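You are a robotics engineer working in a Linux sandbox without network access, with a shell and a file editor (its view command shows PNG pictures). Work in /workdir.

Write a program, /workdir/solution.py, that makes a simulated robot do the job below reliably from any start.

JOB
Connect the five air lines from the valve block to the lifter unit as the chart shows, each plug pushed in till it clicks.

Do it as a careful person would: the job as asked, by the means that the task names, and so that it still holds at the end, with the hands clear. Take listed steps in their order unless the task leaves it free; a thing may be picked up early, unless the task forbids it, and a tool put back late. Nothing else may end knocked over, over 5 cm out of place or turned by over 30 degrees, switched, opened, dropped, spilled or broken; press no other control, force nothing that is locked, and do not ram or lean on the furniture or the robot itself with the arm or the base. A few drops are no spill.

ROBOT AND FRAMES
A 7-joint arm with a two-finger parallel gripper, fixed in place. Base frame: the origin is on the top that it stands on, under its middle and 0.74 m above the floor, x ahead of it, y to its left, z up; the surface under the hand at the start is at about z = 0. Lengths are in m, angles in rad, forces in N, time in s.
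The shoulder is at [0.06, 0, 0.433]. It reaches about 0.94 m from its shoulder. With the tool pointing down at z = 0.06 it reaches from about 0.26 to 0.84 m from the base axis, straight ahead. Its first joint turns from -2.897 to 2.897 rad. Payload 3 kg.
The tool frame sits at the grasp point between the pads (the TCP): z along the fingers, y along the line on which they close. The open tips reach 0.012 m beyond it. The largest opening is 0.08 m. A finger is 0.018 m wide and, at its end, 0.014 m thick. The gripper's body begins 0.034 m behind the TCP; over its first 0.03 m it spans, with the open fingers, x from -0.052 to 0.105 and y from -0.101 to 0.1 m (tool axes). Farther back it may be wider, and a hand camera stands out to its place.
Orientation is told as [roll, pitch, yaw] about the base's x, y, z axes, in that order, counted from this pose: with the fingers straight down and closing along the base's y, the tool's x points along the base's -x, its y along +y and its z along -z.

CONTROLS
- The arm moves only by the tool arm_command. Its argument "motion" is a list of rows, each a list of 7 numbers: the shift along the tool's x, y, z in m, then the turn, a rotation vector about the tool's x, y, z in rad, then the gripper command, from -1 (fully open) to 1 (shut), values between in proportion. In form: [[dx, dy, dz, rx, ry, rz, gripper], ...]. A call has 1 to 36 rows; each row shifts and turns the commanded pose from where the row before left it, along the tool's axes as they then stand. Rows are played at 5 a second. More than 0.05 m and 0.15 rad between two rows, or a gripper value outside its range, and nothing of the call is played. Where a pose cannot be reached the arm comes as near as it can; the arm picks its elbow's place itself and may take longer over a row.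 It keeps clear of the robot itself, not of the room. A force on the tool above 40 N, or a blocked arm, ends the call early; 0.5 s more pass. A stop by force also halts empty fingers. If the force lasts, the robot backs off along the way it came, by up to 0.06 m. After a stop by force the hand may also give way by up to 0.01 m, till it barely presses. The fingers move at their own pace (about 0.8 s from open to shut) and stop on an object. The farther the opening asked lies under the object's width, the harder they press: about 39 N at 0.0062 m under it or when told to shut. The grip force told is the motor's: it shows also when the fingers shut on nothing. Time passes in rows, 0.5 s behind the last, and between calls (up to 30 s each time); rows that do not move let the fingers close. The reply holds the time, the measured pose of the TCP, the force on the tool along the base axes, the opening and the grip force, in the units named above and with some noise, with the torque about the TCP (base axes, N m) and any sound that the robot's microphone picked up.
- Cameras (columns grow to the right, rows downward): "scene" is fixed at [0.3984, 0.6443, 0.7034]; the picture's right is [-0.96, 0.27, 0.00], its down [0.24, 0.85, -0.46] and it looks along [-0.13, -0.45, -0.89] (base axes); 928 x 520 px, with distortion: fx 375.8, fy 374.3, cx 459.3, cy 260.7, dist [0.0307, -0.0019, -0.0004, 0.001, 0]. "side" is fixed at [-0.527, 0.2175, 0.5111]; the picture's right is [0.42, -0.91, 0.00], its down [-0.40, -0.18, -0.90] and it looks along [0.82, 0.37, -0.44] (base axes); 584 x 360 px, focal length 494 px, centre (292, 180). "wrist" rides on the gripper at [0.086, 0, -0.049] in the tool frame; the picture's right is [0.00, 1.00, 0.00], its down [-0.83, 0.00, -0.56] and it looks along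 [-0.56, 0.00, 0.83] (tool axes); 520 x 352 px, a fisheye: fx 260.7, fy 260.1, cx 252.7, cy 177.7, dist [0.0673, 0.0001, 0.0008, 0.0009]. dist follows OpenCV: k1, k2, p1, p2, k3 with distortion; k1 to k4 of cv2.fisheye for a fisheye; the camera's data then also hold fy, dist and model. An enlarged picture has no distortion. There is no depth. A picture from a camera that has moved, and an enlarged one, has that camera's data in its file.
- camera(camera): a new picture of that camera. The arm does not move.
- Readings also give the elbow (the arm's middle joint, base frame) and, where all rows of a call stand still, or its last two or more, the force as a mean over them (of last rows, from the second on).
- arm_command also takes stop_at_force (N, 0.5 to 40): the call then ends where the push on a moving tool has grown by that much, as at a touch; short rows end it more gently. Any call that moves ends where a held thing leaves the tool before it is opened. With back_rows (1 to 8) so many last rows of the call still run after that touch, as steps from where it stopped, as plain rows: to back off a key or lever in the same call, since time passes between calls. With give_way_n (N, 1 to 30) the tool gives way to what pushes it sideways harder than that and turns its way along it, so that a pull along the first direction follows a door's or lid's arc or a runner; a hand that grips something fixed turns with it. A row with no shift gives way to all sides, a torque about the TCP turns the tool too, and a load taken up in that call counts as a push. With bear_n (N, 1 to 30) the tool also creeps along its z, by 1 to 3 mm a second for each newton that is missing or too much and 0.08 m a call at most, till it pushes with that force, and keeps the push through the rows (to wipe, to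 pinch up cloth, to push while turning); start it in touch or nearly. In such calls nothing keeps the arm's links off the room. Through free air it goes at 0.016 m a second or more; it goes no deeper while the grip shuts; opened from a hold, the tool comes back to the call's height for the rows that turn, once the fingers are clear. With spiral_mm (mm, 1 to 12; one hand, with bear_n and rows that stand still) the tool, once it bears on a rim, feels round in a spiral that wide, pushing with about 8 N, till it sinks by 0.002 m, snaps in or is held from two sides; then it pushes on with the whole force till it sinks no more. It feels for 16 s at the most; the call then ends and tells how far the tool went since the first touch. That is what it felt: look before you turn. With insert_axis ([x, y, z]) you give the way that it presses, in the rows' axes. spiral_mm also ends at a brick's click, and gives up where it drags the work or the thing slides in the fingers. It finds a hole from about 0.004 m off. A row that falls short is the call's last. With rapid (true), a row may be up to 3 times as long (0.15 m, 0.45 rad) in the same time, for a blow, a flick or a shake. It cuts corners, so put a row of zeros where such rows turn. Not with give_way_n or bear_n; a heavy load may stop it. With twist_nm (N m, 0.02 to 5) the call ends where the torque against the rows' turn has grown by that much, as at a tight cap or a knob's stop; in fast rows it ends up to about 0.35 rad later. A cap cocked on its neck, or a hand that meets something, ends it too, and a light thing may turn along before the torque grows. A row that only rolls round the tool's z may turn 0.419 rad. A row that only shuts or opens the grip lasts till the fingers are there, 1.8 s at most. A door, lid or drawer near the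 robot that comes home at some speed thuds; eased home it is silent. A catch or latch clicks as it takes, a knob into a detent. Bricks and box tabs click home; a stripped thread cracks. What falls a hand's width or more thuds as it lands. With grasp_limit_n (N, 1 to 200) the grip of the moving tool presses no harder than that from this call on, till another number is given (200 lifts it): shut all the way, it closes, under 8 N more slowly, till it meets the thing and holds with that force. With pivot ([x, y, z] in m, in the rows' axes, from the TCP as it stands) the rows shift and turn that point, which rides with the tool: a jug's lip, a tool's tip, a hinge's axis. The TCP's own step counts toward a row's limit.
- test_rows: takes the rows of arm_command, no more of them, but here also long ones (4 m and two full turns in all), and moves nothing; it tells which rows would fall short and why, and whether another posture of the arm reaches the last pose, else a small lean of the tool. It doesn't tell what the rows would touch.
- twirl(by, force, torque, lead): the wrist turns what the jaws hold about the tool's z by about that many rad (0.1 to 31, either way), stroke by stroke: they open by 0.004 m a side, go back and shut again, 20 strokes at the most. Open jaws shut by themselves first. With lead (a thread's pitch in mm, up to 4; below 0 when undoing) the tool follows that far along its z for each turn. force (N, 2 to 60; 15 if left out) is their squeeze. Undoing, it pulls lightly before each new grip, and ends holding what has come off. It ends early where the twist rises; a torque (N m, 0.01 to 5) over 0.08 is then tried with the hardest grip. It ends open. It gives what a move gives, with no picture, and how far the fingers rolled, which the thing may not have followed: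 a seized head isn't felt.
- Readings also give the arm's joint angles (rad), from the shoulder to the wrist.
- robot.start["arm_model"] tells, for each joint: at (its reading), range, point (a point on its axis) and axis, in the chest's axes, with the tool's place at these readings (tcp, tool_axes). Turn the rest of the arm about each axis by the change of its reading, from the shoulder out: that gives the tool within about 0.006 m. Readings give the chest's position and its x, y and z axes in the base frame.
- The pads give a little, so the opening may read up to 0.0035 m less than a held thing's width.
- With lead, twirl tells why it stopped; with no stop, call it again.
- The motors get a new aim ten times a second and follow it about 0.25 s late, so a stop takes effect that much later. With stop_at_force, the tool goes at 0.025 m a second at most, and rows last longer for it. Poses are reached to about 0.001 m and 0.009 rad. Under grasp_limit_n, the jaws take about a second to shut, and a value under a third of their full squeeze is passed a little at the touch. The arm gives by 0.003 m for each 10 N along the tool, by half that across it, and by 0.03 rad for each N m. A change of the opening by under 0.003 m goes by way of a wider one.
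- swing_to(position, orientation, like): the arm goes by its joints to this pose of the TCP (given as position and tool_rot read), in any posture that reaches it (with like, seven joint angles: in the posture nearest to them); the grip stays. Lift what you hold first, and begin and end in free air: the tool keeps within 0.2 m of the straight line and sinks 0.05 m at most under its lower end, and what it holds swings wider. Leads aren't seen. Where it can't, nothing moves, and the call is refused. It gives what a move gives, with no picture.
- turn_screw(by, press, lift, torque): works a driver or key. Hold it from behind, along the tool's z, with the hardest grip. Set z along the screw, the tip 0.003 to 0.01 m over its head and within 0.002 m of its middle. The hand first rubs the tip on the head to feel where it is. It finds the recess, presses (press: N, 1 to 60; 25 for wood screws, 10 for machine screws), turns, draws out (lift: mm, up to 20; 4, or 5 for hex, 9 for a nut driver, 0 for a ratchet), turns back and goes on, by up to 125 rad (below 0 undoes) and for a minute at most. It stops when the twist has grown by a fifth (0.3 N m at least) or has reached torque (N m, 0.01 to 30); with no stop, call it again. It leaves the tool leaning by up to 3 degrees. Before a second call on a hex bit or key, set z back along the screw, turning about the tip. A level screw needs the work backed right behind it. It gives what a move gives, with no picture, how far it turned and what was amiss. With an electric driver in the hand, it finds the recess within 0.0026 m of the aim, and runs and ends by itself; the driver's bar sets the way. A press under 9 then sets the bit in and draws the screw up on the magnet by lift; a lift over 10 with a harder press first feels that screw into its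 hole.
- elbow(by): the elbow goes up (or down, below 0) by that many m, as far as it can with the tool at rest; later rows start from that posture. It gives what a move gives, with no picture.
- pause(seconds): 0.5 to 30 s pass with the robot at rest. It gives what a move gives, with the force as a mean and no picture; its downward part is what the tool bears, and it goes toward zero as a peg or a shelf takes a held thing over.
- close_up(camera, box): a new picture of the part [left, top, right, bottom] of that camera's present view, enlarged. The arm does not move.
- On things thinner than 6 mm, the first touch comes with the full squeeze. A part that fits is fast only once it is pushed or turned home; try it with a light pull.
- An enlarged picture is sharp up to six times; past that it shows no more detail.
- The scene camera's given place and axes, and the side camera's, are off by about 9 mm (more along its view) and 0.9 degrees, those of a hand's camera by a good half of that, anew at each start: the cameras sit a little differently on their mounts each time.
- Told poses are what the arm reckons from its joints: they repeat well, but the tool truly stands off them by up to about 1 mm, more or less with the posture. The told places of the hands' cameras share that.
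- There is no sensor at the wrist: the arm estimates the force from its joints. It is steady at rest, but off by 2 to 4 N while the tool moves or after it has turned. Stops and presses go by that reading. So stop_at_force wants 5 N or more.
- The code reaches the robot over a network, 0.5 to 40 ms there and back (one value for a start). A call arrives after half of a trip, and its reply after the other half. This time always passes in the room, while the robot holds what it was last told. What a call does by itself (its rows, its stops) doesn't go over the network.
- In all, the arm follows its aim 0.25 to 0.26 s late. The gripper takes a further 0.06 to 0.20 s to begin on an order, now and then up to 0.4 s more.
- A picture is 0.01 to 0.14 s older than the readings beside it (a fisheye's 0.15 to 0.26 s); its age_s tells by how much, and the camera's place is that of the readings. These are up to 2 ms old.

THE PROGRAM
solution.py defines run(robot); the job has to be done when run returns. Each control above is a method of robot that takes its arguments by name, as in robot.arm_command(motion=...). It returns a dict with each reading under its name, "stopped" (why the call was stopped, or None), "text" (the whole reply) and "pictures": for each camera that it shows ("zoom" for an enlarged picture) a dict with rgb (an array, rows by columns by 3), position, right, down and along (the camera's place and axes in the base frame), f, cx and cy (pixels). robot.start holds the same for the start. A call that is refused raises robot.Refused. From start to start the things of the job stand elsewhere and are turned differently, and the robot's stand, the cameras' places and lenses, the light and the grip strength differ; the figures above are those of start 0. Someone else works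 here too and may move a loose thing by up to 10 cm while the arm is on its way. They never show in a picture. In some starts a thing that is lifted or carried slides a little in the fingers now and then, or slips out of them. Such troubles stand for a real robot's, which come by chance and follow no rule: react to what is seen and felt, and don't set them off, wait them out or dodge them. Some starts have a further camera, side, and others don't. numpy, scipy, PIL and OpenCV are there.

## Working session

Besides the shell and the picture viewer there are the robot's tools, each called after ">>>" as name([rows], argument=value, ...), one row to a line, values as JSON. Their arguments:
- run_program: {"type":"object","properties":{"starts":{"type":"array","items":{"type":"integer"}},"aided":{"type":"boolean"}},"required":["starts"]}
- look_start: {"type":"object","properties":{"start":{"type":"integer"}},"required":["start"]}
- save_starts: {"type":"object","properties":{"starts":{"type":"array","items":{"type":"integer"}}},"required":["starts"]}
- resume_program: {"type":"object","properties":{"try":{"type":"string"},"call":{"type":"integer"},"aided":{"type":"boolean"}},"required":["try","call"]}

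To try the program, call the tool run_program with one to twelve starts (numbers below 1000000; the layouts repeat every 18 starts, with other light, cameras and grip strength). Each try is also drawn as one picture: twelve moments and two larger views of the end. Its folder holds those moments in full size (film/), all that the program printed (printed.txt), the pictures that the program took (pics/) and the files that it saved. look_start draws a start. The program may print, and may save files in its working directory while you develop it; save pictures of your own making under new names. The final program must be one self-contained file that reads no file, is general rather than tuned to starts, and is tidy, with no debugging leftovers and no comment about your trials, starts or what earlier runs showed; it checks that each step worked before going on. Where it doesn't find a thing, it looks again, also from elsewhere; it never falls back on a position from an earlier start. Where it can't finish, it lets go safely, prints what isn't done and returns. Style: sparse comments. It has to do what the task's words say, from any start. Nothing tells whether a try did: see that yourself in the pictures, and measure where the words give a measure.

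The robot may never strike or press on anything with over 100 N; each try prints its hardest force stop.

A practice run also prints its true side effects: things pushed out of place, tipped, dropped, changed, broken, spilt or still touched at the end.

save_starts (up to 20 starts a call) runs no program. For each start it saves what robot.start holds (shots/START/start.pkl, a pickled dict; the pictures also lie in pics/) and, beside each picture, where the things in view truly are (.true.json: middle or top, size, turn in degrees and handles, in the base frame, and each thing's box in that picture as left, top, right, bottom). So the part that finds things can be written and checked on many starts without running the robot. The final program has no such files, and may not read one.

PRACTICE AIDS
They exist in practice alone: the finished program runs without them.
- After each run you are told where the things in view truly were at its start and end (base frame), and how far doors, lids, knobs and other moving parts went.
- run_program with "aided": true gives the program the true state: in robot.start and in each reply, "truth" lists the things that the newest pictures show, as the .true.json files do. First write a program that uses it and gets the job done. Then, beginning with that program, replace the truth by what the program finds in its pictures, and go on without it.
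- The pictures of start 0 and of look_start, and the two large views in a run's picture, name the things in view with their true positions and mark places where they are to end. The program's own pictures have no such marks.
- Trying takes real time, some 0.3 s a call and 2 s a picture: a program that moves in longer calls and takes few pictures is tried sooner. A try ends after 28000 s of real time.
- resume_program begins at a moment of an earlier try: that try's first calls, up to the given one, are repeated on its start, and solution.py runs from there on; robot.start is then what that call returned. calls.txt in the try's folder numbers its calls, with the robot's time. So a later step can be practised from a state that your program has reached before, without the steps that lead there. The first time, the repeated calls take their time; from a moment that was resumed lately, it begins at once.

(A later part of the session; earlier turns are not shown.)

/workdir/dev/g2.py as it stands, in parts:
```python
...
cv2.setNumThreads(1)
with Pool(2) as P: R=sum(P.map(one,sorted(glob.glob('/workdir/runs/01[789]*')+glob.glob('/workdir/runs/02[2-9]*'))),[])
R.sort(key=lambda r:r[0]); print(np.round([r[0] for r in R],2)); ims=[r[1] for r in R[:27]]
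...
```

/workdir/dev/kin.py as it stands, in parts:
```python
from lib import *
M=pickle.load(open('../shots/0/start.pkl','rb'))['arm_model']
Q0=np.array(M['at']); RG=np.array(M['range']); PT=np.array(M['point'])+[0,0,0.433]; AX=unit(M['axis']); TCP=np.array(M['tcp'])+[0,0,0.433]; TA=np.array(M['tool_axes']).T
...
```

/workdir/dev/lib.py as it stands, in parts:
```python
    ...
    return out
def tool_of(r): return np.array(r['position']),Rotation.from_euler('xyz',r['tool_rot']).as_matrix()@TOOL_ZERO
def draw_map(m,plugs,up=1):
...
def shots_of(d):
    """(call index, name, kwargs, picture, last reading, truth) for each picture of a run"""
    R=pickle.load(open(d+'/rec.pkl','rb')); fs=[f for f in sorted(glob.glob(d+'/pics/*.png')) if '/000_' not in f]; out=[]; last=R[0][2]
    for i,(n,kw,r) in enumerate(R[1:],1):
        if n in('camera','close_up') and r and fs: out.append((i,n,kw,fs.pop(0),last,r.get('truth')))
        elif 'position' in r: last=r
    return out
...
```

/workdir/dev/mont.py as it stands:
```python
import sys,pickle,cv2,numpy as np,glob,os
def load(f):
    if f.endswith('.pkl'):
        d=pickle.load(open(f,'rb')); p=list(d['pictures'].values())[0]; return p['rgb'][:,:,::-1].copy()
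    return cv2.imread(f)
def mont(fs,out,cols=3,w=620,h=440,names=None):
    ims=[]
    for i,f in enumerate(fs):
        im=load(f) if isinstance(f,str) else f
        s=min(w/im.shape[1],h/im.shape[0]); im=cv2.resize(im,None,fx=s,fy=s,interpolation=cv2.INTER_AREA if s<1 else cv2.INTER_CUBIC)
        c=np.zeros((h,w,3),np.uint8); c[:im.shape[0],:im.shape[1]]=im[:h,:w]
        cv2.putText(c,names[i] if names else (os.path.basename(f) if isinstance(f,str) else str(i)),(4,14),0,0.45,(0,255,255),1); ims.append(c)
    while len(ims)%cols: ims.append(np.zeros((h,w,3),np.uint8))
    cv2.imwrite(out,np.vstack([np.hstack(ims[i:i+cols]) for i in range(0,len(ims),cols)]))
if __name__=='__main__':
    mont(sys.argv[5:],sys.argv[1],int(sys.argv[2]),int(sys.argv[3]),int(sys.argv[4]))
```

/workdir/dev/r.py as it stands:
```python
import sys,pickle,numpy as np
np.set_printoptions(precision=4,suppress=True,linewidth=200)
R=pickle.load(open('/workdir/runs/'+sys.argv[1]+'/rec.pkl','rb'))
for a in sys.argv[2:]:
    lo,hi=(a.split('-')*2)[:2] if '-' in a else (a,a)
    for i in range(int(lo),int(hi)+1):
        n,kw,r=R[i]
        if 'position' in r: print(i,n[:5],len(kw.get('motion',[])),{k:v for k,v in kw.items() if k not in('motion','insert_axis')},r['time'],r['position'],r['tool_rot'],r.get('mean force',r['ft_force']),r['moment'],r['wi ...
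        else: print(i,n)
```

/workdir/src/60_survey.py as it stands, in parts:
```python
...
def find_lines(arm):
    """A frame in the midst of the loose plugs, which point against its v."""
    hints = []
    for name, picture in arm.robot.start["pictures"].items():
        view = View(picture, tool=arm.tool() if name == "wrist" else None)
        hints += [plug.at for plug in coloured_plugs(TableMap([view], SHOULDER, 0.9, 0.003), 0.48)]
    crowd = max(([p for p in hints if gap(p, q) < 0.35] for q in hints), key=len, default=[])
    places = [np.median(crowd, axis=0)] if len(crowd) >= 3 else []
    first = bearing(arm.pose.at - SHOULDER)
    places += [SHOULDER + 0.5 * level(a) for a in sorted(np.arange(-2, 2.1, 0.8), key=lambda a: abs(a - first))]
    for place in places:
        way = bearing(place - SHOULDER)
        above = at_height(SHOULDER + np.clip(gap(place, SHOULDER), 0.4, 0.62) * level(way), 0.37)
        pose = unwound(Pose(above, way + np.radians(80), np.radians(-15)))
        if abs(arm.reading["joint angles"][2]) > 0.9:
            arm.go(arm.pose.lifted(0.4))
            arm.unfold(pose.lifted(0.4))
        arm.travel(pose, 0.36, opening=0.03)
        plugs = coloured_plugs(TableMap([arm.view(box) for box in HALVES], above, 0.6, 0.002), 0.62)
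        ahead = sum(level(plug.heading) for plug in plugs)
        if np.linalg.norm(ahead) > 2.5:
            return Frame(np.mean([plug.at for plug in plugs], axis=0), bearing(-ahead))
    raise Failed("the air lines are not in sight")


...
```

View /workdir/v/m.png

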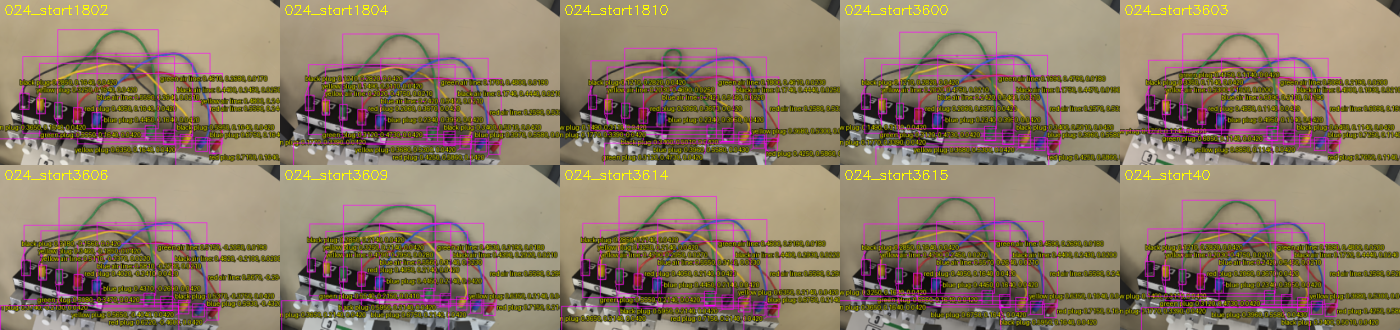

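>>> run_program(starts=[5401,5405,5407,5408,5410,5411,5412,5413,5416,5417,5402,5404])

```text
start 5401: the program ran to its end; ended at 490 s after 320 calls; force stops 0; side effects: none; picture: runs/025_start5401/film.png
truly, at the start (base frame, m): red air line middle [0.497, 0.32, 0.003]; red plug middle [0.569, 0.224, 0.008], turned -157.0 degrees; red plug middle [0.514, 0.201, 0.008], turned -157.0 degrees; blue air line middle [0.37, 0.282, 0.004]; blue plug middle [0.364, 0.157, 0.008], turned 146.0 degrees; blue plug middle [0.315, 0.191, 0.008], turned 146.0 degrees; yellow air line middle [0.729, 0.313, 0.004]; yellow plug middle [0.814, 0.23, 0.008], turned -149.0 degrees; yellow plug middle [0.763, 0.199, 0.008], turned -149.0 degrees; black air line middle [0.388, 0.349, 0.003]; black plug middle [0.453, 0.248, 0.008], turned -162.0 degrees; black plug middle [0.396, 0.229, 0.008], turned -162.0 degrees; green air line middle [0.671, 0.334, 0.004]; green plug middle [0.707, 0.219, 0.008], turned -179.0 degrees; green plug middle [0.647, 0.218, 0.008], turned -178.0 degrees; air line chart middle [0.456, -0.137, 0.133], turned -175.0 degrees
truly, at the end (base frame, m): red air line middle [0.609, 0.192, 0.019]; red plug middle [0.765, 0.114, 0.042], turned -179.0 degrees; red plug middle [0.455, 0.114, 0.042], turned 180.0 degrees; blue air line middle [0.592, 0.208, 0.023]; blue plug middle [0.725, 0.114, 0.042], turned -180.0 degrees; blue plug middle [0.495, 0.114, 0.042], turned -180.0 degrees; yellow air line middle [0.527, 0.184, 0.044]; yellow plug middle [0.685, 0.114, 0.042], turned -4.0 degrees; yellow plug middle [0.375, 0.114, 0.042], turned 180.0 degrees; black air line middle [0.491, 0.193, 0.037]; black plug middle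 [0.645, 0.114, 0.042], turned -180.0 degrees; black plug middle [0.335, 0.114, 0.042], turned 0.0 degrees; green air line middle [0.51, 0.219, 0.019]; green plug middle [0.415, 0.114, 0.042], turned 0.0 degrees; green plug middle [0.605, 0.114, 0.042], turned 0.0 degrees; air line chart middle [0.456, -0.137, 0.133], turned -175.0 degrees
All five air lines are connected.

start 5405: the program ran to its end; ended at 533 s after 330 calls; force stops 0; side effects: none; picture: runs/025_start5405/film.png
truly, at the start (base frame, m): red air line middle [0.511, 0.347, 0.003]; red plug middle [0.57, 0.242, 0.008], turned -165.0 degrees; red plug middle [0.512, 0.227, 0.008], turned -165.0 degrees; blue air line middle [0.343, 0.258, 0.003]; blue plug middle [0.375, 0.143, 0.008], turned -179.0 degrees; blue plug middle [0.315, 0.142, 0.008], turned -179.0 degrees; yellow air line middle [0.722, 0.277, 0.003]; yellow plug middle [0.808, 0.194, 0.008], turned -148.0 degrees; yellow plug middle [0.757, 0.163, 0.008], turned -148.0 degrees; black air line middle [0.418, 0.318, 0.003]; black plug middle [0.451, 0.203, 0.008], turned -179.0 degrees; black plug middle [0.391, 0.202, 0.008], turned -179.0 degrees; green air line middle [0.617, 0.34, 0.003]; green plug middle [0.68, 0.238, 0.008], turned -163.0 degrees; green plug middle [0.623, 0.221, 0.008], turned -163.0 degrees
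truly, at the end (base frame, m): red air line middle [0.608, 0.194, 0.024]; red plug middle [0.765, 0.114, 0.043], turned -179.0 degrees; red plug middle [0.455, 0.114, 0.042], turned 180.0 degrees; blue air line middle [0.607, 0.214, 0.021]; blue plug middle [0.725, 0.114, 0.042], turned -179.0 degrees; blue plug middle [0.495, 0.114, 0.042], turned 180.0 degrees; yellow air line middle [0.529, 0.173, 0.037]; yellow plug middle [0.375, 0.114, 0.042], turned 180.0 degrees; yellow plug middle [0.685, 0.114, 0.043], turned -179.0 degrees; black air line middle [0.489, 0.194, 0.025]; black plug middle [0.645, 0.114, 0.042], turned -180.0 degrees; black plug middle [0.335, 0.114, 0.042], turned 180.0 degrees; green air line middle [0.511, 0.218, 0.016]; green plug middle [0.605, 0.114, 0.042], turned -180.0 degrees; green plug middle [0.415, 0.114, 0.042], turned 180.0 degrees; air line chart middle [0.449, -0.135, 0.133], turned -173.0 degrees
All five air lines are connected.

start 5407: the program ran to its end; ended at 543 s after 349 calls; force stops 0; side effects: none; picture: runs/025_start5407/film.png
truly, at the start (base frame, m): red air line middle [0.436, 0.312, 0.003]; red plug middle [0.52, 0.225, 0.008], turned -150.0 degrees; red plug middle [0.468, 0.196, 0.008], turned -150.0 degrees; blue air line middle [0.315, 0.294, 0.003]; blue plug middle [0.323, 0.169, 0.008], turned 156.0 degrees; blue plug middle [0.268, 0.193, 0.008], turned 156.0 degrees; yellow air line middle [0.769, 0.212, 0.003]; yellow plug middle [0.837, 0.113, 0.008], turned -160.0 degrees; yellow plug middle [0.781, 0.093, 0.008], turned -160.0 degrees; black air line middle [0.382, 0.366, 0.004]; black plug middle [0.411, 0.25, 0.007], turned -179.0 degrees; black plug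 middle [0.353, 0.25, 0.008], turned 180.0 degrees; green air line middle [0.57, 0.335, 0.003]; green plug middle [0.651, 0.246, 0.008], turned -153.0 degrees; green plug middle [0.597, 0.218, 0.008], turned -153.0 degrees; air line chart middle [0.471, -0.129, 0.133], turned 180.0 degrees
truly, at the end (base frame, m): red air line middle [0.56, 0.195, 0.026]; red plug middle [0.715, 0.114, 0.042], turned 179.0 degrees; red plug middle [0.405, 0.114, 0.042], turned 180.0 degrees; blue air line middle [0.551, 0.212, 0.019]; blue plug middle [0.675, 0.114, 0.042], turned -180.0 degrees; blue plug middle [0.445, 0.114, 0.042], turned -180.0 degrees; yellow air line middle [0.479, 0.194, 0.026]; yellow plug middle [0.635, 0.114, 0.042], turned -179.0 degrees; yellow plug middle [0.325, 0.114, 0.042], turned -180.0 degrees; black air line middle [0.44, 0.194, 0.024]; black plug middle [0.595, 0.114, 0.042], turned -179.0 degrees; black plug middle [0.285, 0.114, 0.042], turned 180.0 degrees; green air line middle [0.455, 0.218, 0.017]; green plug middle [0.555, 0.114, 0.042], turned -180.0 degrees; green plug middle [0.365, 0.114, 0.042], turned 180.0 degrees; air line chart middle [0.471, -0.129, 0.133], turned 180.0 degrees
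All five air lines are connected.

start 5408: the program ran to its end; ended at 583 s after 357 calls; force stops 0; side effects: none; picture: runs/025_start5408/film.png
truly, at the start (base frame, m): red air line middle [0.562, 0.394, 0.003]; red plug middle [0.57, 0.274, 0.008], turned 170.0 degrees; red plug middle [0.512, 0.285, 0.008], turned 170.0 degrees; blue air line middle [0.357, 0.428, 0.003]; blue plug middle [0.392, 0.313, 0.008], turned -177.0 degrees; blue plug middle [0.333, 0.31, 0.008], turned -177.0 degrees; yellow air line middle [0.785, 0.322, 0.004]; yellow plug middle [0.848, 0.221, 0.008], turned -161.0 degrees; yellow plug middle [0.792, 0.201, 0.007], turned -170.0 degrees; black air line middle [0.48, 0.296, 0.003]; black plug middle [0.566, 0.206, 0.008], turned -177.0 degrees; black plug middle [0.506, 0.203, 0.008], turned -177.0 degrees; green air line middle [0.701, 0.378, 0.005]; green plug middle [0.685, 0.263, 0.007], turned 155.0 degrees; green plug middle [0.629, 0.28, 0.007], turned 162.0 degrees; air line chart middle [0.467, -0.073, 0.133], turned 176.0 degrees
truly, at the end (base frame, m): red air line middle [0.608, 0.245, 0.026]; red plug middle [0.455, 0.164, 0.042], turned 0.0 degrees; red plug middle [0.765, 0.164, 0.042], turned 0.0 degrees; blue air line middle [0.608, 0.265, 0.022]; blue plug middle [0.725, 0.164, 0.042], turned -179.0 degrees; blue plug middle [0.495, 0.164, 0.042], turned -180.0 degrees; yellow air line middle [0.53, 0.244, 0.025]; yellow plug middle [0.685, 0.164, 0.042], turned -180.0 degrees; yellow plug middle [0.375, 0.164, 0.042], turned 180.0 degrees; black air line middle [0.484, 0.237, 0.022]; black plug middle [0.645, 0.164, 0.042], turned -180.0 degrees; black plug middle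 [0.335, 0.164, 0.042], turned 179.0 degrees; green air line middle [0.515, 0.268, 0.017]; green plug middle [0.605, 0.164, 0.042], turned -179.0 degrees; green plug middle [0.415, 0.164, 0.042], turned 180.0 degrees; air line chart middle [0.467, -0.073, 0.133], turned 176.0 degrees
All five air lines are connected.

start 5410: the program ran to its end; ended at 477 s after 296 calls; force stops 0; side effects: none; picture: runs/025_start5410/film.png
truly, at the start (base frame, m): red air line middle [0.095, 0.648, 0.003]; red plug middle [0.212, 0.622, 0.008], turned -116.0 degrees; red plug middle [0.186, 0.569, 0.008], turned -117.0 degrees; blue air line middle [-0.04, 0.386, 0.003]; blue plug middle [0.063, 0.333, 0.008], turned -131.0 degrees; blue plug middle [0.032, 0.288, 0.008], turned -132.0 degrees; yellow air line middle [0.275, 0.725, 0.003]; yellow plug middle [0.383, 0.674, 0.008], turned -130.0 degrees; yellow plug middle [0.344, 0.628, 0.008], turned -130.0 degrees; black air line middle [0.047, 0.494, 0.005]; black plug middle [0.15, 0.451, 0.007], turned 73.0 degrees; black plug middle [0.101, 0.393, 0.008], turned 25.0 degrees; green air line middle [0.21, 0.634, 0.003]; green plug middle [0.306, 0.585, 0.008], turned -116.0 degrees; green plug middle [0.28, 0.531, 0.008], turned -116.0 degrees
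truly, at the end (base frame, m): red air line middle [0.258, 0.533, 0.023]; red plug middle [0.424, 0.586, 0.042], turned -134.0 degrees; red plug middle [0.206, 0.367, 0.042], turned -135.0 degrees; blue air line middle [0.243, 0.547, 0.021]; blue plug middle [0.396, 0.558, 0.042], turned -134.0 degrees; blue plug middle [0.234, 0.395, 0.042], turned -135.0 degrees; yellow air line middle [0.203, 0.476, 0.021]; yellow plug middle [0.368, 0.53, 0.042], turned -135.0 degrees; yellow plug middle [0.149, 0.311, 0.042], turned -135.0 degrees; black air line middle [0.174, 0.447, 0.022]; black plug middle [0.121, 0.282, 0.042], turned 45.0 degrees; black plug middle [0.34, 0.501, 0.042], turned 46.0 degrees; green air line middle [0.203, 0.486, 0.017]; green plug middle [0.177, 0.339, 0.042], turned -135.0 degrees; green plug middle [0.312, 0.473, 0.042], turned -134.0 degrees; air line chart middle [0.491, 0.332, 0.133], turned -142.0 degrees
All five air lines are connected.

start 5411: the program ran to its end; ended at 446 s after 255 calls; force stops 0; side effects: none; picture: runs/025_start5411/film.png
truly, at the start (base frame, m): red air line middle [0.468, 0.393, 0.004]; red plug middle [0.528, 0.308, 0.008], turned -172.0 degrees; red plug middle [0.471, 0.257, 0.007], turned -166.0 degrees; blue air line middle [0.343, 0.475, 0.003]; blue plug middle [0.308, 0.36, 0.008], turned 149.0 degrees; blue plug middle [0.257, 0.391, 0.008], turned 149.0 degrees; yellow air line middle [0.683, 0.444, 0.004]; yellow plug middle [0.736, 0.336, 0.008], turned -168.0 degrees; yellow plug middle [0.677, 0.324, 0.008], turned -167.0 degrees; black air line middle [0.444, 0.446, 0.003]; black plug middle [0.497, 0.338, 0.008], turned -163.0 degrees; black plug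 middle [0.438, 0.327, 0.008], turned -170.0 degrees; green air line middle [0.626, 0.389, 0.004]; green plug middle [0.631, 0.269, 0.008], turned 167.0 degrees; green plug middle [0.572, 0.281, 0.008], turned 167.0 degrees; air line chart middle [0.567, -0.008, 0.133], turned -178.0 degrees
truly, at the end (base frame, m): red air line middle [0.56, 0.294, 0.02]; red plug middle [0.715, 0.214, 0.042], turned -179.0 degrees; red plug middle [0.405, 0.214, 0.042], turned 179.0 degrees; blue air line middle [0.557, 0.314, 0.021]; blue plug middle [0.675, 0.214, 0.042], turned -180.0 degrees; blue plug middle [0.445, 0.214, 0.042], turned -180.0 degrees; yellow air line middle [0.48, 0.294, 0.026]; yellow plug middle [0.635, 0.214, 0.042], turned -179.0 degrees; yellow plug middle [0.325, 0.214, 0.042], turned 180.0 degrees; black air line middle [0.439, 0.293, 0.02]; black plug middle [0.595, 0.214, 0.042], turned -179.0 degrees; black plug middle [0.285, 0.214, 0.042], turned -180.0 degrees; green air line middle [0.46, 0.319, 0.017]; green plug middle [0.555, 0.214, 0.042], turned -180.0 degrees; green plug middle [0.365, 0.214, 0.042], turned -180.0 degrees; air line chart middle [0.567, -0.008, 0.133], turned -178.0 degrees
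All five air lines are connected.

start 5412: the program ran to its end; ended at 438 s after 274 calls; force stops 0; side effects: none; picture: runs/025_start5412/film.png
truly, at the start (base frame, m): red air line middle [0.362, 0.369, 0.003]; red plug middle [0.477, 0.334, 0.008], turned -121.0 degrees; red plug middle [0.446, 0.283, 0.008], turned -121.0 degrees; blue air line middle [0.252, 0.36, 0.005]; blue plug middle [0.344, 0.284, 0.008], turned -144.0 degrees; blue plug middle [0.297, 0.248, 0.007], turned -147.0 degrees; yellow air line middle [0.59, 0.566, 0.003]; yellow plug middle [0.647, 0.46, 0.008], turned -166.0 degrees; yellow plug middle [0.589, 0.446, 0.008], turned -166.0 degrees; black air line middle [0.297, 0.277, 0.003]; black plug middle [0.394, 0.206, 0.008], turned -141.0 degrees; black plug middle [0.347, 0.169, 0.008], turned -141.0 degrees; green air line middle [0.478, 0.505, 0.003]; green plug middle [0.547, 0.408, 0.008], turned -159.0 degrees; green plug middle [0.491, 0.386, 0.008], turned -159.0 degrees
truly, at the end (base frame, m): red air line middle [0.512, 0.348, 0.026]; red plug middle [0.672, 0.41, 0.042], turned 45.0 degrees; red plug middle [0.453, 0.19, 0.042], turned -135.0 degrees; blue air line middle [0.49, 0.37, 0.025]; blue plug middle [0.482, 0.219, 0.042], turned 45.0 degrees; blue plug middle [0.644, 0.381, 0.042], turned 45.0 degrees; yellow air line middle [0.449, 0.301, 0.027]; yellow plug middle [0.616, 0.353, 0.042], turned -135.0 degrees; yellow plug middle [0.397, 0.134, 0.042], turned -135.0 degrees; black air line middle [0.422, 0.271, 0.022]; black plug middle [0.587, 0.325, 0.042], turned -135.0 degrees; black plug middle [0.368, 0.106, 0.042], turned -135.0 degrees; green air line middle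 [0.418, 0.304, 0.019]; green plug middle [0.559, 0.296, 0.042], turned -135.0 degrees; green plug middle [0.425, 0.162, 0.042], turned -135.0 degrees; air line chart middle [0.574, 0.023, 0.133], turned -136.0 degrees
All five air lines are connected.

start 5413: the program ran to its end; ended at 482 s after 288 calls; force stops 0; side effects: none; picture: runs/025_start5413/film.png
truly, at the start (base frame, m): red air line middle [0.361, 0.473, 0.003]; red plug middle [0.474, 0.434, 0.008], turned -124.0 degrees; red plug middle [0.441, 0.384, 0.008], turned -124.0 degrees; blue air line middle [0.205, 0.21, 0.003]; blue plug middle [0.318, 0.168, 0.008], turned -124.0 degrees; blue plug middle [0.284, 0.119, 0.008], turned -124.0 degrees; yellow air line middle [0.555, 0.514, 0.003]; yellow plug middle [0.675, 0.51, 0.008], turned -107.0 degrees; yellow plug middle [0.658, 0.452, 0.008], turned -107.0 degrees; black air line middle [0.399, 0.349, 0.003]; black plug middle [0.48, 0.255, 0.008], turned -164.0 degrees; black plug middle [0.422, 0.238, 0.008], turned -164.0 degrees; green air line middle [0.444, 0.422, 0.006]; green plug middle [0.542, 0.354, 0.008], turned -141.0 degrees; green plug middle [0.495, 0.316, 0.008], turned -141.0 degrees
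truly, at the end (base frame, m): red air line middle [0.504, 0.356, 0.025]; red plug middle [0.672, 0.41, 0.042], turned -135.0 degrees; red plug middle [0.453, 0.19, 0.042], turned -135.0 degrees; blue air line middle [0.498, 0.372, 0.024]; blue plug middle [0.481, 0.219, 0.042], turned -135.0 degrees; blue plug middle [0.644, 0.381, 0.042], turned 45.0 degrees; yellow air line middle [0.449, 0.3, 0.025]; yellow plug middle [0.616, 0.353, 0.042], turned -135.0 degrees; yellow plug middle [0.397, 0.134, 0.042], turned -135.0 degrees; black air line middle [0.422, 0.27, 0.02]; black plug middle [0.587, 0.325, 0.042], turned -135.0 degrees; black plug middle [0.368, 0.106, 0.042], turned -136.0 degrees; green air line middle [0.417, 0.302, 0.017]; green plug middle [0.559, 0.296, 0.042], turned -135.0 degrees; green plug middle [0.425, 0.162, 0.042], turned -135.0 degrees; air line chart middle [0.761, 0.147, 0.133], turned -130.0 degrees
All five air lines are connected.

start 5416: the program ran to its end; ended at 408 s after 268 calls; force stops 0; side effects: none; picture: runs/025_start5416/film.png
truly, at the start (base frame, m): red air line middle [0.553, 0.324, 0.003]; red plug middle [0.593, 0.21, 0.008], turned -175.0 degrees; red plug middle [0.533, 0.205, 0.008], turned -175.0 degrees; blue air line middle [0.372, 0.353, 0.003]; blue plug middle [0.394, 0.236, 0.008], turned 176.0 degrees; blue plug middle [0.335, 0.24, 0.008], turned 176.0 degrees; yellow air line middle [0.732, 0.297, 0.003]; yellow plug middle [0.781, 0.188, 0.008], turned -171.0 degrees; yellow plug middle [0.722, 0.178, 0.008], turned -171.0 degrees; black air line middle [0.482, 0.225, 0.003]; black plug middle [0.489, 0.106, 0.008], turned 169.0 degrees; black plug middle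 [0.43, 0.117, 0.008], turned 169.0 degrees; green air line middle [0.655, 0.221, 0.003]; green plug middle [0.681, 0.104, 0.008], turned 178.0 degrees; green plug middle [0.621, 0.106, 0.008], turned 178.0 degrees
truly, at the end (base frame, m): red air line middle [0.608, 0.143, 0.023]; red plug middle [0.765, 0.064, 0.042], turned -167.0 degrees; red plug middle [0.455, 0.064, 0.042], turned 180.0 degrees; blue air line middle [0.608, 0.164, 0.021]; blue plug middle [0.725, 0.064, 0.042], turned 180.0 degrees; blue plug middle [0.495, 0.064, 0.042], turned 180.0 degrees; yellow air line middle [0.531, 0.144, 0.026]; yellow plug middle [0.685, 0.064, 0.042], turned -180.0 degrees; yellow plug middle [0.375, 0.064, 0.042], turned 180.0 degrees; black air line middle [0.49, 0.142, 0.02]; black plug middle [0.645, 0.064, 0.042], turned -180.0 degrees; black plug middle [0.335, 0.064, 0.042], turned 180.0 degrees; green air line middle [0.517, 0.165, 0.025]; green plug middle [0.415, 0.064, 0.042], turned 180.0 degrees; green plug middle [0.605, 0.064, 0.042], turned 1.0 degrees; air line chart middle [0.517, -0.205, 0.133], turned 177.0 degrees
All five air lines are connected.

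start 5417: the program ran to its end; ended at 655 s after 417 calls; force stops 0; side effects: none; picture: runs/025_start5417/film.png
truly, at the start (base frame, m): red air line middle [0.609, 0.451, 0.003]; red plug middle [0.583, 0.334, 0.008], turned 153.0 degrees; red plug middle [0.53, 0.361, 0.008], turned 153.0 degrees; blue air line middle [0.356, 0.497, 0.003]; blue plug middle [0.39, 0.382, 0.008], turned -178.0 degrees; blue plug middle [0.33, 0.381, 0.008], turned -178.0 degrees; yellow air line middle [0.79, 0.255, 0.003]; yellow plug middle [0.882, 0.179, 0.008], turned -144.0 degrees; yellow plug middle [0.834, 0.143, 0.008], turned -148.0 degrees; black air line middle [0.412, 0.379, 0.003]; black plug middle [0.491, 0.289, 0.008], turned -153.0 degrees; black plug middle [0.438, 0.262, 0.008], turned -153.0 degrees; green air line middle [0.734, 0.393, 0.003]; green plug middle [0.775, 0.28, 0.008], turned -175.0 degrees; green plug middle [0.715, 0.275, 0.008], turned -175.0 degrees; air line chart middle [0.639, -0.031, 0.133], turned 179.0 degrees
truly, at the end (base frame, m): red air line middle [0.609, 0.292, 0.02]; red plug middle [0.765, 0.214, 0.042], turned -179.0 degrees; red plug middle [0.455, 0.214, 0.042], turned 180.0 degrees; blue air line middle [0.608, 0.293, 0.024]; blue plug middle [0.495, 0.214, 0.042], turned -180.0 degrees; blue plug middle [0.725, 0.214, 0.042], turned -179.0 degrees; yellow air line middle [0.531, 0.293, 0.036]; yellow plug middle [0.375, 0.214, 0.042], turned -180.0 degrees; yellow plug middle [0.685, 0.214, 0.042], turned 2.0 degrees; black air line middle [0.486, 0.29, 0.024]; black plug middle [0.645, 0.214, 0.042], turned 0.0 degrees; black plug middle [0.335, 0.214, 0.042], turned 180.0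 degrees; green air line middle [0.507, 0.32, 0.021]; green plug middle [0.605, 0.214, 0.042], turned -180.0 degrees; green plug middle [0.415, 0.214, 0.042], turned -180.0 degrees; air line chart middle [0.639, -0.031, 0.133], turned 179.0 degrees
All five air lines are connected.

start 5402: the program ran to its end; ended at 803 s after 523 calls; force stops 0; side effects: none; picture: runs/025_start5402/film.png
truly, at the start (base frame, m): red air line middle [0.434, 0.334, 0.004]; red plug middle [0.521, 0.253, 0.007], turned -151.0 degrees; red plug middle [0.47, 0.218, 0.007], turned -149.0 degrees; blue air line middle [0.321, 0.43, 0.003]; blue plug middle [0.339, 0.312, 0.008], turned 175.0 degrees; blue plug middle [0.28, 0.318, 0.008], turned 174.0 degrees; yellow air line middle [0.735, 0.315, 0.003]; yellow plug middle [0.731, 0.196, 0.008], turned 164.0 degrees; yellow plug middle [0.674, 0.212, 0.008], turned 164.0 degrees; black air line middle [0.391, 0.359, 0.004]; black plug middle [0.414, 0.242, 0.008], turned 179.0 degrees; black plug middle [0.355, 0.245, 0.008], turned 179.0 degrees; green air line middle [0.585, 0.325, 0.003]; green plug middle [0.629, 0.213, 0.008], turned -173.0 degrees; green plug middle [0.569, 0.206, 0.008], turned -173.0 degrees; air line chart middle [0.469, -0.063, 0.133], turned -177.0 degrees
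truly, at the end (base frame, m): red air line middle [0.559, 0.244, 0.021]; red plug middle [0.715, 0.164, 0.042], turned -179.0 degrees; red plug middle [0.405, 0.164, 0.042], turned 179.0 degrees; blue air line middle [0.556, 0.264, 0.022]; blue plug middle [0.675, 0.164, 0.043], turned -179.0 degrees; blue plug middle [0.445, 0.164, 0.042], turned -180.0 degrees; yellow air line middle [0.492, 0.231, 0.031]; yellow plug middle [0.635, 0.164, 0.042], turned -179.0 degrees; yellow plug middle [0.325, 0.164, 0.042], turned 180.0 degrees; black air line middle [0.442, 0.245, 0.028]; black plug middle [0.595, 0.164, 0.042], turned -180.0 degrees; black plug middle [0.285, 0.164, 0.042], turned 180.0 degrees; green air line middle [0.459, 0.269, 0.018]; green plug middle [0.555, 0.164, 0.042], turned -180.0 degrees; green plug middle [0.365, 0.164, 0.042], turned -180.0 degrees; air line chart middle [0.469, -0.063, 0.133], turned -177.0 degrees
All five air lines are connected.

start 5404: the program ran to its end; ended at 14 s after 26 calls; force stops 0; side effects: none; picture: runs/025_start5404/film.png
truly, at the start (base frame, m): red air line middle [0.124, 0.569, 0.005]; red plug middle [0.232, 0.511, 0.007], turned -132.0 degrees; red plug middle [0.188, 0.471, 0.007], turned -131.0 degrees; blue air line middle [-0.096, 0.449, 0.003]; blue plug middle [0.024, 0.451, 0.008], turned -104.0 degrees; blue plug middle [0.01, 0.393, 0.008], turned -104.0 degrees; yellow air line middle [0.243, 0.72, 0.006]; yellow plug middle [0.358, 0.696, 0.007], turned -114.0 degrees; yellow plug middle [0.335, 0.641, 0.007], turned -123.0 degrees; black air line middle [0.086, 0.498, 0.004]; black plug middle [0.176, 0.426, 0.007], turned -144.0 degrees; black plug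 middle [0.136, 0.386, 0.008], turned -142.0 degrees; green air line middle [0.246, 0.7, 0.003]; green plug middle [0.301, 0.587, 0.008], turned -167.0 degrees; green plug middle [0.237, 0.586, 0.008], turned -163.0 degrees
truly, at the end (base frame, m): red air line middle [0.124, 0.569, 0.005]; red plug middle [0.232, 0.511, 0.007], turned -132.0 degrees; red plug middle [0.188, 0.471, 0.007], turned -131.0 degrees; blue air line middle [-0.096, 0.449, 0.003]; blue plug middle [0.024, 0.451, 0.008], turned -104.0 degrees; blue plug middle [0.01, 0.393, 0.008], turned -104.0 degrees; yellow air line middle [0.243, 0.72, 0.006]; yellow plug middle [0.358, 0.696, 0.007], turned -114.0 degrees; yellow plug middle [0.335, 0.641, 0.007], turned -123.0 degrees; black air line middle [0.086, 0.498, 0.004]; black plug middle [0.176, 0.426, 0.007], turned -144.0 degrees; black plug middle [0.136, 0.386, 0.008], turned -142.0 degrees; green air line middle [0.246, 0.7, 0.003]; green plug middle [0.301, 0.587, 0.008], turned -167.0 degrees; green plug middle [0.237, 0.586, 0.008], turned -163.0 degrees
Stopped: the valve block and the lifter unit are not in sight.
Not connected: red, blue, yellow, black, green.
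```

```bash
cd /workdir && cat runs/025_start5404/log.txt | cut -c1-200; python dev/r.py 025_start5404 1-26 | cut -c1-130 | grep -v close_up; cd dev; python - <<'E'
from lib import *
S=shots_of('/workdir/runs/025_start5404')
mont([s[3] for s in S[:10]],'/workdir/v/m.png',5,300,300,[str(s[0]) for s in S])
E
cd ..; python dev/s.py 025 | sed 's/[0-9]*:[a-z][a-z][a-z][A-E1-5] ok /. /g' | cut -c1-1100
```

```text
[2 2s] REFUSED swing_to it found no way there; nothing moved
[3 4s]    > out of reach, approached as far as the arm can: row 2 (row 2: the arm would meet the robot's body; short by 0.031 m and 0.052 rad)
[6 6s]    > out of reach, approached as far as the arm can: row 1 (row 1: the arm would meet the robot's body; short by 0.041 m and 0.087 rad)
[10 7s]    > out of reach, approached as far as the arm can: row 1 (row 1: the arm would meet the robot's body; short by 0.037 m and 0.122 rad)
[14 9s]    > out of reach, approached as far as the arm can: row 1 (row 1: the arm would meet the robot's body; short by 0.042 m and 0.052 rad)
[18 11s]    > out of reach, approached as far as the arm can: row 1 (row 1: the arm would meet the robot's body; short by 0.043 m and 0.122 rad)
[22 12s]    > out of reach, approached as far as the arm can: row 1 (row 1: the arm would meet the robot's body; short by 0.017 m and 0.122 rad)
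[26 14s] real s 40.84
1 arm_c 2 {} 2.2 [-0.088, 0.3239, 0.4003] [0.002, 0.0, 0.0] [0.5, -1.3, 1.3] [0.07, -0.03, -0.13] 0.08  
2 swing_to
3 arm_c 11 {} 4.4 [-0.0438, 0.3511, 0.3962] [-0.003, 0.031, -0.068] [-1.2, -2.1, 0.1] [0.11, -0.16, -0.29] 0.0305  
6 arm_c 9 {} 5.5 [-0.0429, 0.352, 0.3951] [-0.003, 0.031, -0.068] [-1.2, -2.0, 0.2] [-0.02, -0.22, -0.19] 0.0305  
10 arm_c 10 {} 7.2 [-0.0429, 0.352, 0.3951] [-0.003, 0.031, -0.068] [-1.0, -2.0, 0.2] [-0.03, -0.2, -0.16] 0.0305  
14 arm_c 10 {} 8.9 [-0.0429, 0.352, 0.3951] [-0.003, 0.031, -0.068] [-1.0, -2.1, 0.1] [-0.03, -0.24, -0.16] 0.0305  
18 arm_c 10 {} 10.6 [-0.0429, 0.352, 0.3951] [-0.003, 0.031, -0.068] [-1.1, -1.9, 0.0] [-0.01, -0.24, -0.11] 0.0305  
22 arm_c 22 {} 12.3 [-0.0429, 0.352, 0.3951] [-0.003, 0.031, -0.068] [-1.0, -1.9, 0.3] [0.04, -0.28, -0.15] 0.0305  
26 arm_c 2 {} 14.4 [-0.0429, 0.352, 0.3951] [-0.003, 0.031, -0.068] [-0.7, -1.88, 0.33] [-0.01, -0.2, -0.17] 0.0455  
== 5401 <rbykg> . . <ygbk> . M M M 94:greC B(plug) ~gre^ M M M . M M M . M M M . <byk> . . 241:blaE B(plug) ~bla^ 258:blaE B(plug) ~bla^ . . END 490s real s 648.7
== 5402 <rkgyb> . M M <rbkgy> 52:red1 B(plug) ~red^ M M . M M <gybk> 105:greC B(line) ~gre M M M . M M 157:gre5 B(plug) ~gre^ M . M M 206:yelD B(plug) ~yel M M 231:yelD [244:the tool went since the first touch: [0.0003, -0.0084, -0.0026] |  3: ] **244:NO CLICK** [248:the tool went since the first touch: [0.0002, 0.0001, -0.0021]] **248:NO CLICK** [252:the tool went since the first touch: [-0.0013, 0.0, -0.0004]] **252:NO CLICK** **253:yellow it did not click** [255: 4: F changed by as much as was asked] M M M 270:yelD B(plug) ~yel^ M M M 295:yelD **306:yellow it sits badly in the fingers** M M . M . M M M . M M M 409:blu2 B(plug) ~blu^ M M . M 458:blaE B(plug) ~bla^ . . END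 803s real s 1066
== 5404 **2:REFUSED swing_to it found no way there; ** [3:OOR: row 2 (row 2: the arm would meet the robot's body; short by 0.031] [6:OOR: row 1 (row 1: the arm would meet the robot's body; short by 0.041] [10:OOR: row 1 (row 1: the arm would meet the robot's body; short by 0.037] [14:OOR: row 1 (row 1: the arm would meet the robot's body; short by 0.042] [18:OOR: row 1 (row 1: the arm would meet the robot's body; short by 0.043] [22:OOR: row 1 (row 1: the arm would meet the robot's body; short by 0.017] END 14s real s 40.84
== 5405 <gbyrk> . . <rbky> 64:redB B(line) ~red <bkyr> 78:bluA B(plug) ~blu <yrbk> 94:yelD [102:heard: thud |  11: the held thing left the tool] **102:yellow it slipped out of the fingers** <rbky> 108:redB **114:BACK OUT** ok . . . . 215:bla4 B(plug) ~bla . 251:yelD B(plug) ~yel^ . 291:yel3 B(plug) ~yel^ . END 533s real s 640.1
== 5407 <gbykr> . . <bkry> . M M . M M . . 167:redB B(plug) ~red <yr> 183:yelD B(reached) ~yel . . 239:redB B(plug) ~red^ 256:redB **278:UNFOLD** **279:REFUSED swing_to it found no way there; ** **293:red its port cannot be reached** [294:OOR: row 24 (row 24: joint 1, 7 at its end (1 is at the shoulder); sho] [295:OOR: row 9 (row 9: joint 1, 7 at its end (1 is at the shoulder); short] [299:OOR: row 5 (row 5: joint 1, 7 at its end (1 is at the shoulder); short] . . END 544s real s 718.4
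== 5408 <kgyrb> . . . . <ryb> 109:redB B(line) ~red^ 124:redB B(plug) ~red 141:redB [154:the tool went since the first touch: [0.0008, -0.0025, -0.0017] |  3: ] **154:NO CLICK** **156:red it sits badly in the fingers** <yrb> . 187:yel3 B(plug) ~yel^ [197:heard: pop] <gyrb> 209:gre5 **219:green it sits badly in the fingers** . . . . . . END 583s real s 738.4
== 5410 <kyrgb> 24:blaE **43:SECOND LOOK 0.4032 0.6165 [ 4.4 -0.  -2.** ok <kgyrb> . 75:greC B(plug) ~gre 92:greC B(line) ~red <yrgb> . 128:yel3 B(plug) ~yel^ . . . . . . . END 477s real s 617.3
== 5411 <rkgyb> . . . . 106:greC B(line) ~gre . . . . . . END 446s real s 588.1
== 5412 <rkgyb> . . . 87:bla4 B(plug) ~blu^ . 125:greC **131:BACK OUT** ok . . . 212:bluA B(plug) ~blu^ . . END 438s real s 569.5
== 5413 <kygrb> . 44:bla4 B(plug) ~bla . <gyrb> 80:greC B(plug) ~gre^ . . . . 181:redB B(plug) ~red . . 239:bluA B(reached) ok 262:blu2 [273:the tool went since the first touch: [0.0029, -0.0032, 0.0013] |  3: i] **273:NO CLICK** ok END 482s real s 614
== 5416 <kgyrb> . . 64:greC B(plug) ~gre <rgyb> . . 122:greC B(plug) ~gre^ . . . 203:yel3 B(line) ok . . END 408s real s 525.2
== 5417 M <rbkyg> 26:redB [41:the tool went since the first touch: [0.0012, -0.0057, 0.0006]] **41:NO CLICK** ok M <rbkgy> . M <bkyg> 82:bluA [90: 8: the held thing left the tool] **90:blue it slipped out of the fingers** M <kygb> 101:blaE **115:SECOND LOOK 0.4276 0.6438 [ 1.9  0.  -1.** ok M <kbyg> . M 155:bluA [164:heard: thud |  10: the held thing left the tool] **164:blue it slipped out of the fingers** M . M . M <gy> 225:greC B(plug) ~gre M 245:greC [253: 7: the held thing left the tool] **253:green it slipped out of the fingers** M 263:greC B(plug) ~gre M M M . M M M . M M M 345:yelD B(reached) ~yel 359:yelD B(line) ~yel . . END 655s real s 804.4
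```

View /workdir/v/m.png

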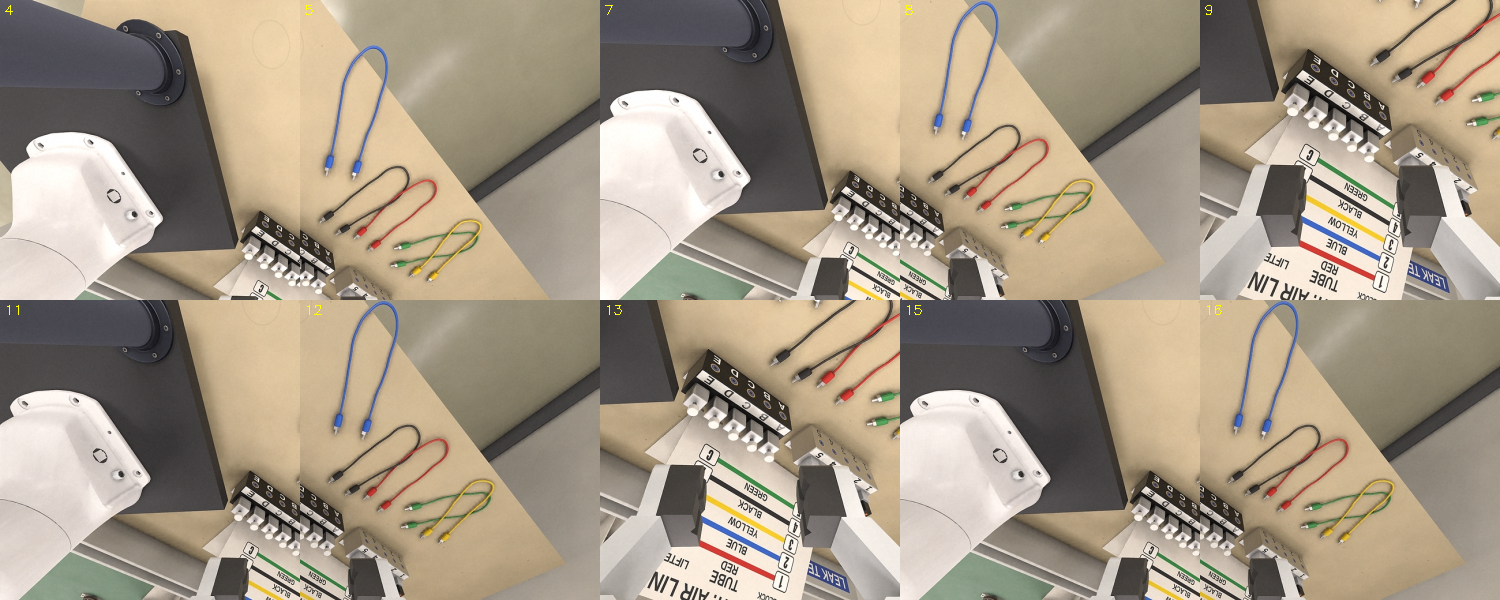

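```bash
cd /workdir/dev && python - <<'E'
from lib import *
for d in sorted(glob.glob('/workdir/runs/01[789]*')+glob.glob('/workdir/runs/02[2-9]*')):
    try: R=pickle.load(open(d+'/rec.pkl','rb'))
    except: continue
    r=R[0][2]
    if abs(r['joint angles'][2])>0.7 or r['position'][0]<0.05:
        print(d[14:],int(d.split('start')[1])%18,np.round(r['position'],2),np.round(r['joint angles'],2),np.round(r['elbow'],2),[ (x[0][:5],np.round(x[2].get('joint angles',[0]),1)[:3].tolist()) for x in R[1:4] if x[0]!='close_up'])
R=pickle.load(open('/workdir/runs/025_start5404/rec.pkl','rb'))
for i in (1,3,6): print(R[i][2]['text'][-600:].replace('\n',' | '))
print([(j['range']) for j in (R[0][2]['arm_model']['joints'] if isinstance(R[0][2]['arm_model'],dict) and 'joints' in R[0][2]['arm_model'] else [])])
E
head -30 kin.py
```

```text
019_start4 4 [-0.16  0.4   0.3 ] [ 0.45  1.01  1.67  2.45 -1.13  1.21 -3.44] [0.26 0.19 0.61] [('arm_c', [0.4, 1.0, 1.9]), ('swing', [1.1, -0.1, 0.1]), ('arm_c', [1.1, -0.0, 0.2])]
025_start5404 4 [-0.09  0.32  0.35] [ 0.95 -0.91  1.05  2.72  0.84  1.16  1.35] [-0.13 -0.14  0.66] [('arm_c', [0.9, -1.0, 0.9]), ('swing', [0]), ('arm_c', [0.5, -1.3, 1.1])]
025_start5410 10 [-0.06  0.43  0.31] [ 0.96 -0.21  0.9   2.55  0.24  0.74  1.67] [-0.    0.02  0.75] [('arm_c', [1.2, -0.3, 0.6]), ('swing', [1.1, 0.2, 0.1]), ('arm_c', [1.1, 0.2, 0.1])]
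time: 2.2 | position: [-0.088, 0.3239, 0.4003] | tool_rot: [0.002, 0.0, 0.0] | ft_force: [0.5, -1.3, 1.3] | moment: [0.07, -0.03, -0.13] | width: 0.08 | grip_force: 0.0 | joint angles: [0.942, -0.984, 0.948, 2.644, 0.777, 1.312, 1.354] | elbow: [-0.1331, -0.1519, 0.6479] | joints allow a turn about the tool's z of: [1.047, 0.0] | chest position: [0.0001, 0.0, 0.433] | chest axes: [[1.0, 0.0, 0.0], [0.0, 1.0, 0.0], [0.0, 0.0, 1.0]]
time: 4.4 | position: [-0.0438, 0.3511, 0.3962] | tool_rot: [-0.003, 0.031, -0.068] | ft_force: [-1.2, -2.1, 0.1] | moment: [0.11, -0.16, -0.29] | width: 0.0305 | grip_force: 0.0 | joint angles: [0.496, -1.347, 1.079, 2.583, 1.065, 1.646, 1.052] | elbow: [-0.2381, -0.078, 0.541] | out of reach, approached as far as the arm can: row 2 (row 2: the arm would meet the robot's body; short by 0.031 m and 0.052 rad) | joints allow a turn about the tool's z of: [1.047, 0.0] | chest position: [0.0001, 0.0, 0.433] | chest axes: [[1.0, 0.0, 0.0], [0.0, 1.0, 0.0], [0.0, 0.0, 1.0]]
time: 5.5 | position: [-0.0429, 0.352, 0.3951] | tool_rot: [-0.003, 0.031, -0.068] | ft_force: [-1.2, -2.0, 0.2] | moment: [-0.02, -0.22, -0.19] | width: 0.0305 | grip_force: 0.0 | joint angles: [0.492, -1.346, 1.082, 2.583, 1.066, 1.644, 1.049] | elbow: [-0.238, -0.0769, 0.5409] | out of reach, approached as far as the arm can: row 1 (row 1: the arm would meet the robot's body; short by 0.041 m and 0.087 rad) | joints allow a turn about the tool's z of: [1.047, 0.0] | chest position: [0.0001, 0.0, 0.433] | chest axes: [[1.0, 0.0, 0.0], [0.0, 1.0, 0.0], [0.0, 0.0, 1.0]]
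[]
from lib import *
M=pickle.load(open('../shots/0/start.pkl','rb'))['arm_model']
Q0=np.array(M['at']); RG=np.array(M['range']); PT=np.array(M['point'])+[0,0,0.433]; AX=unit(M['axis']); TCP=np.array(M['tcp'])+[0,0,0.433]; TA=np.array(M['tool_axes']).T
def rod(a,t):
    K=np.array([[0,-a[2],a[1]],[a[2],0,-a[0]],[-a[1],a[0],0]]); return np.eye(3)+np.sin(t)*K+(1-np.cos(t))*K@K
def fk(q):
    R=np.eye(3); t=np.zeros(3); P=[];A=[]
    for i in range(7):
        P.append(R@PT[i]+t); A.append(R@AX[i]); r=rod(AX[i],q[i]-Q0[i]); t=t+R@(PT[i]-r@PT[i]); R=R@r
    return R@TCP+t,R@TA,np.array(P),np.array(A)
def swivel(q):
    p,R,P,A=fk(q); w=unit(P[5]-SHOULDER); e=P[3]-SHOULDER; up=unit(UP-w*(w@UP)); return np.degrees(np.arctan2(e@np.cross(up,w),e@up))
def ik(pose,q7):
    az=bearing(pose.at-SHOULDER); best=None
    for sw in (0,0.5,-0.5):
        q=np.clip([az+sw,0.8,-sw,1.9,sw*2,0.5,q7],RG[:,0]+0.06,RG[:,1]-0.06)
        def f(q):
            p,R,_,_=fk(q); return np.r_[(p-pose.at)*1000,Rotation.from_matrix(R@pose.axes.T).as_rotvec()*300,swivel(q)*0.01]
        s=least_squares(f,q,bounds=(RG[:,0]+0.05,RG[:,1]-0.05),max_nfev=60)
        if best is None or s.cost<best.cost: best=s
        if best.cost<0.005: break
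    return best.x,np.linalg.norm(best.fun[:6])
if __name__=='__main__':
    for s,blocks in {9:[(0.6354,0.207,1.5718),(0.3654,0.2065,1.5718)],10:[(0.3766,0.5223,2.3568),(0.1857,0.3312,2.3575)],17:[(0.6865,0.2049,1.5716),(0.417,0.2036,1.5716)]}.items():
        B=[Frame(b,b[2]) for b in blocks]
        items=[('p1',B[0].point(-.08,.03,.05),B[0].heading),('pA',B[1].point(-.08,.03,.05),B[0].heading),('pE',B[1].point(.08,.03,.05),B[0].heading)]+[(p.colour,at_height(p.at,0.015),p.heading+np.pi) for p in sorted(truth_plugs(s),key=lambda p:(p.colour,-p.at[0]))[::2]]
        for n,at,h in items:
            o=f'{s} {n:7} r={gap(at,SHOULDER):.3f} rel={np.degrees(wrap(h-bearing(at-SHOULDER))):4.0f}'
            for nm,pose,q7 in (('R+',Pose(at,h,np.radians(10)),1.9),('R-',Pose(at,h,np.radians(10)),-3.5),('F',Pose(at,h+np.pi,np.radians(-36)),-0.5)):
                q,e=ik(pose,q7); o+=f' | {nm} err {e:4.1f} sw {swivel(q):4.0f} q5 {q[4]:5.2f} q6 {q[5]:5.2f} q7 {q[6]:5.2f}'
```

```bash
cd /workdir/dev && python - <<'E'
from lib import *
F=sorted(glob.glob('/workdir/runs/025_start5404/film/*')); print(len(F),F[-3:])
mont([F[0],F[11]]+glob.glob('/workdir/runs/025_start5404/pics/000_side.png'),'/workdir/v/m.png',3,500,290,['a','b','c'])
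E
```

```text
12 ['/workdir/runs/025_start5404/film/09_11s.png', '/workdir/runs/025_start5404/film/10_14s.png', '/workdir/runs/025_start5404/film/11_14s.png']
```

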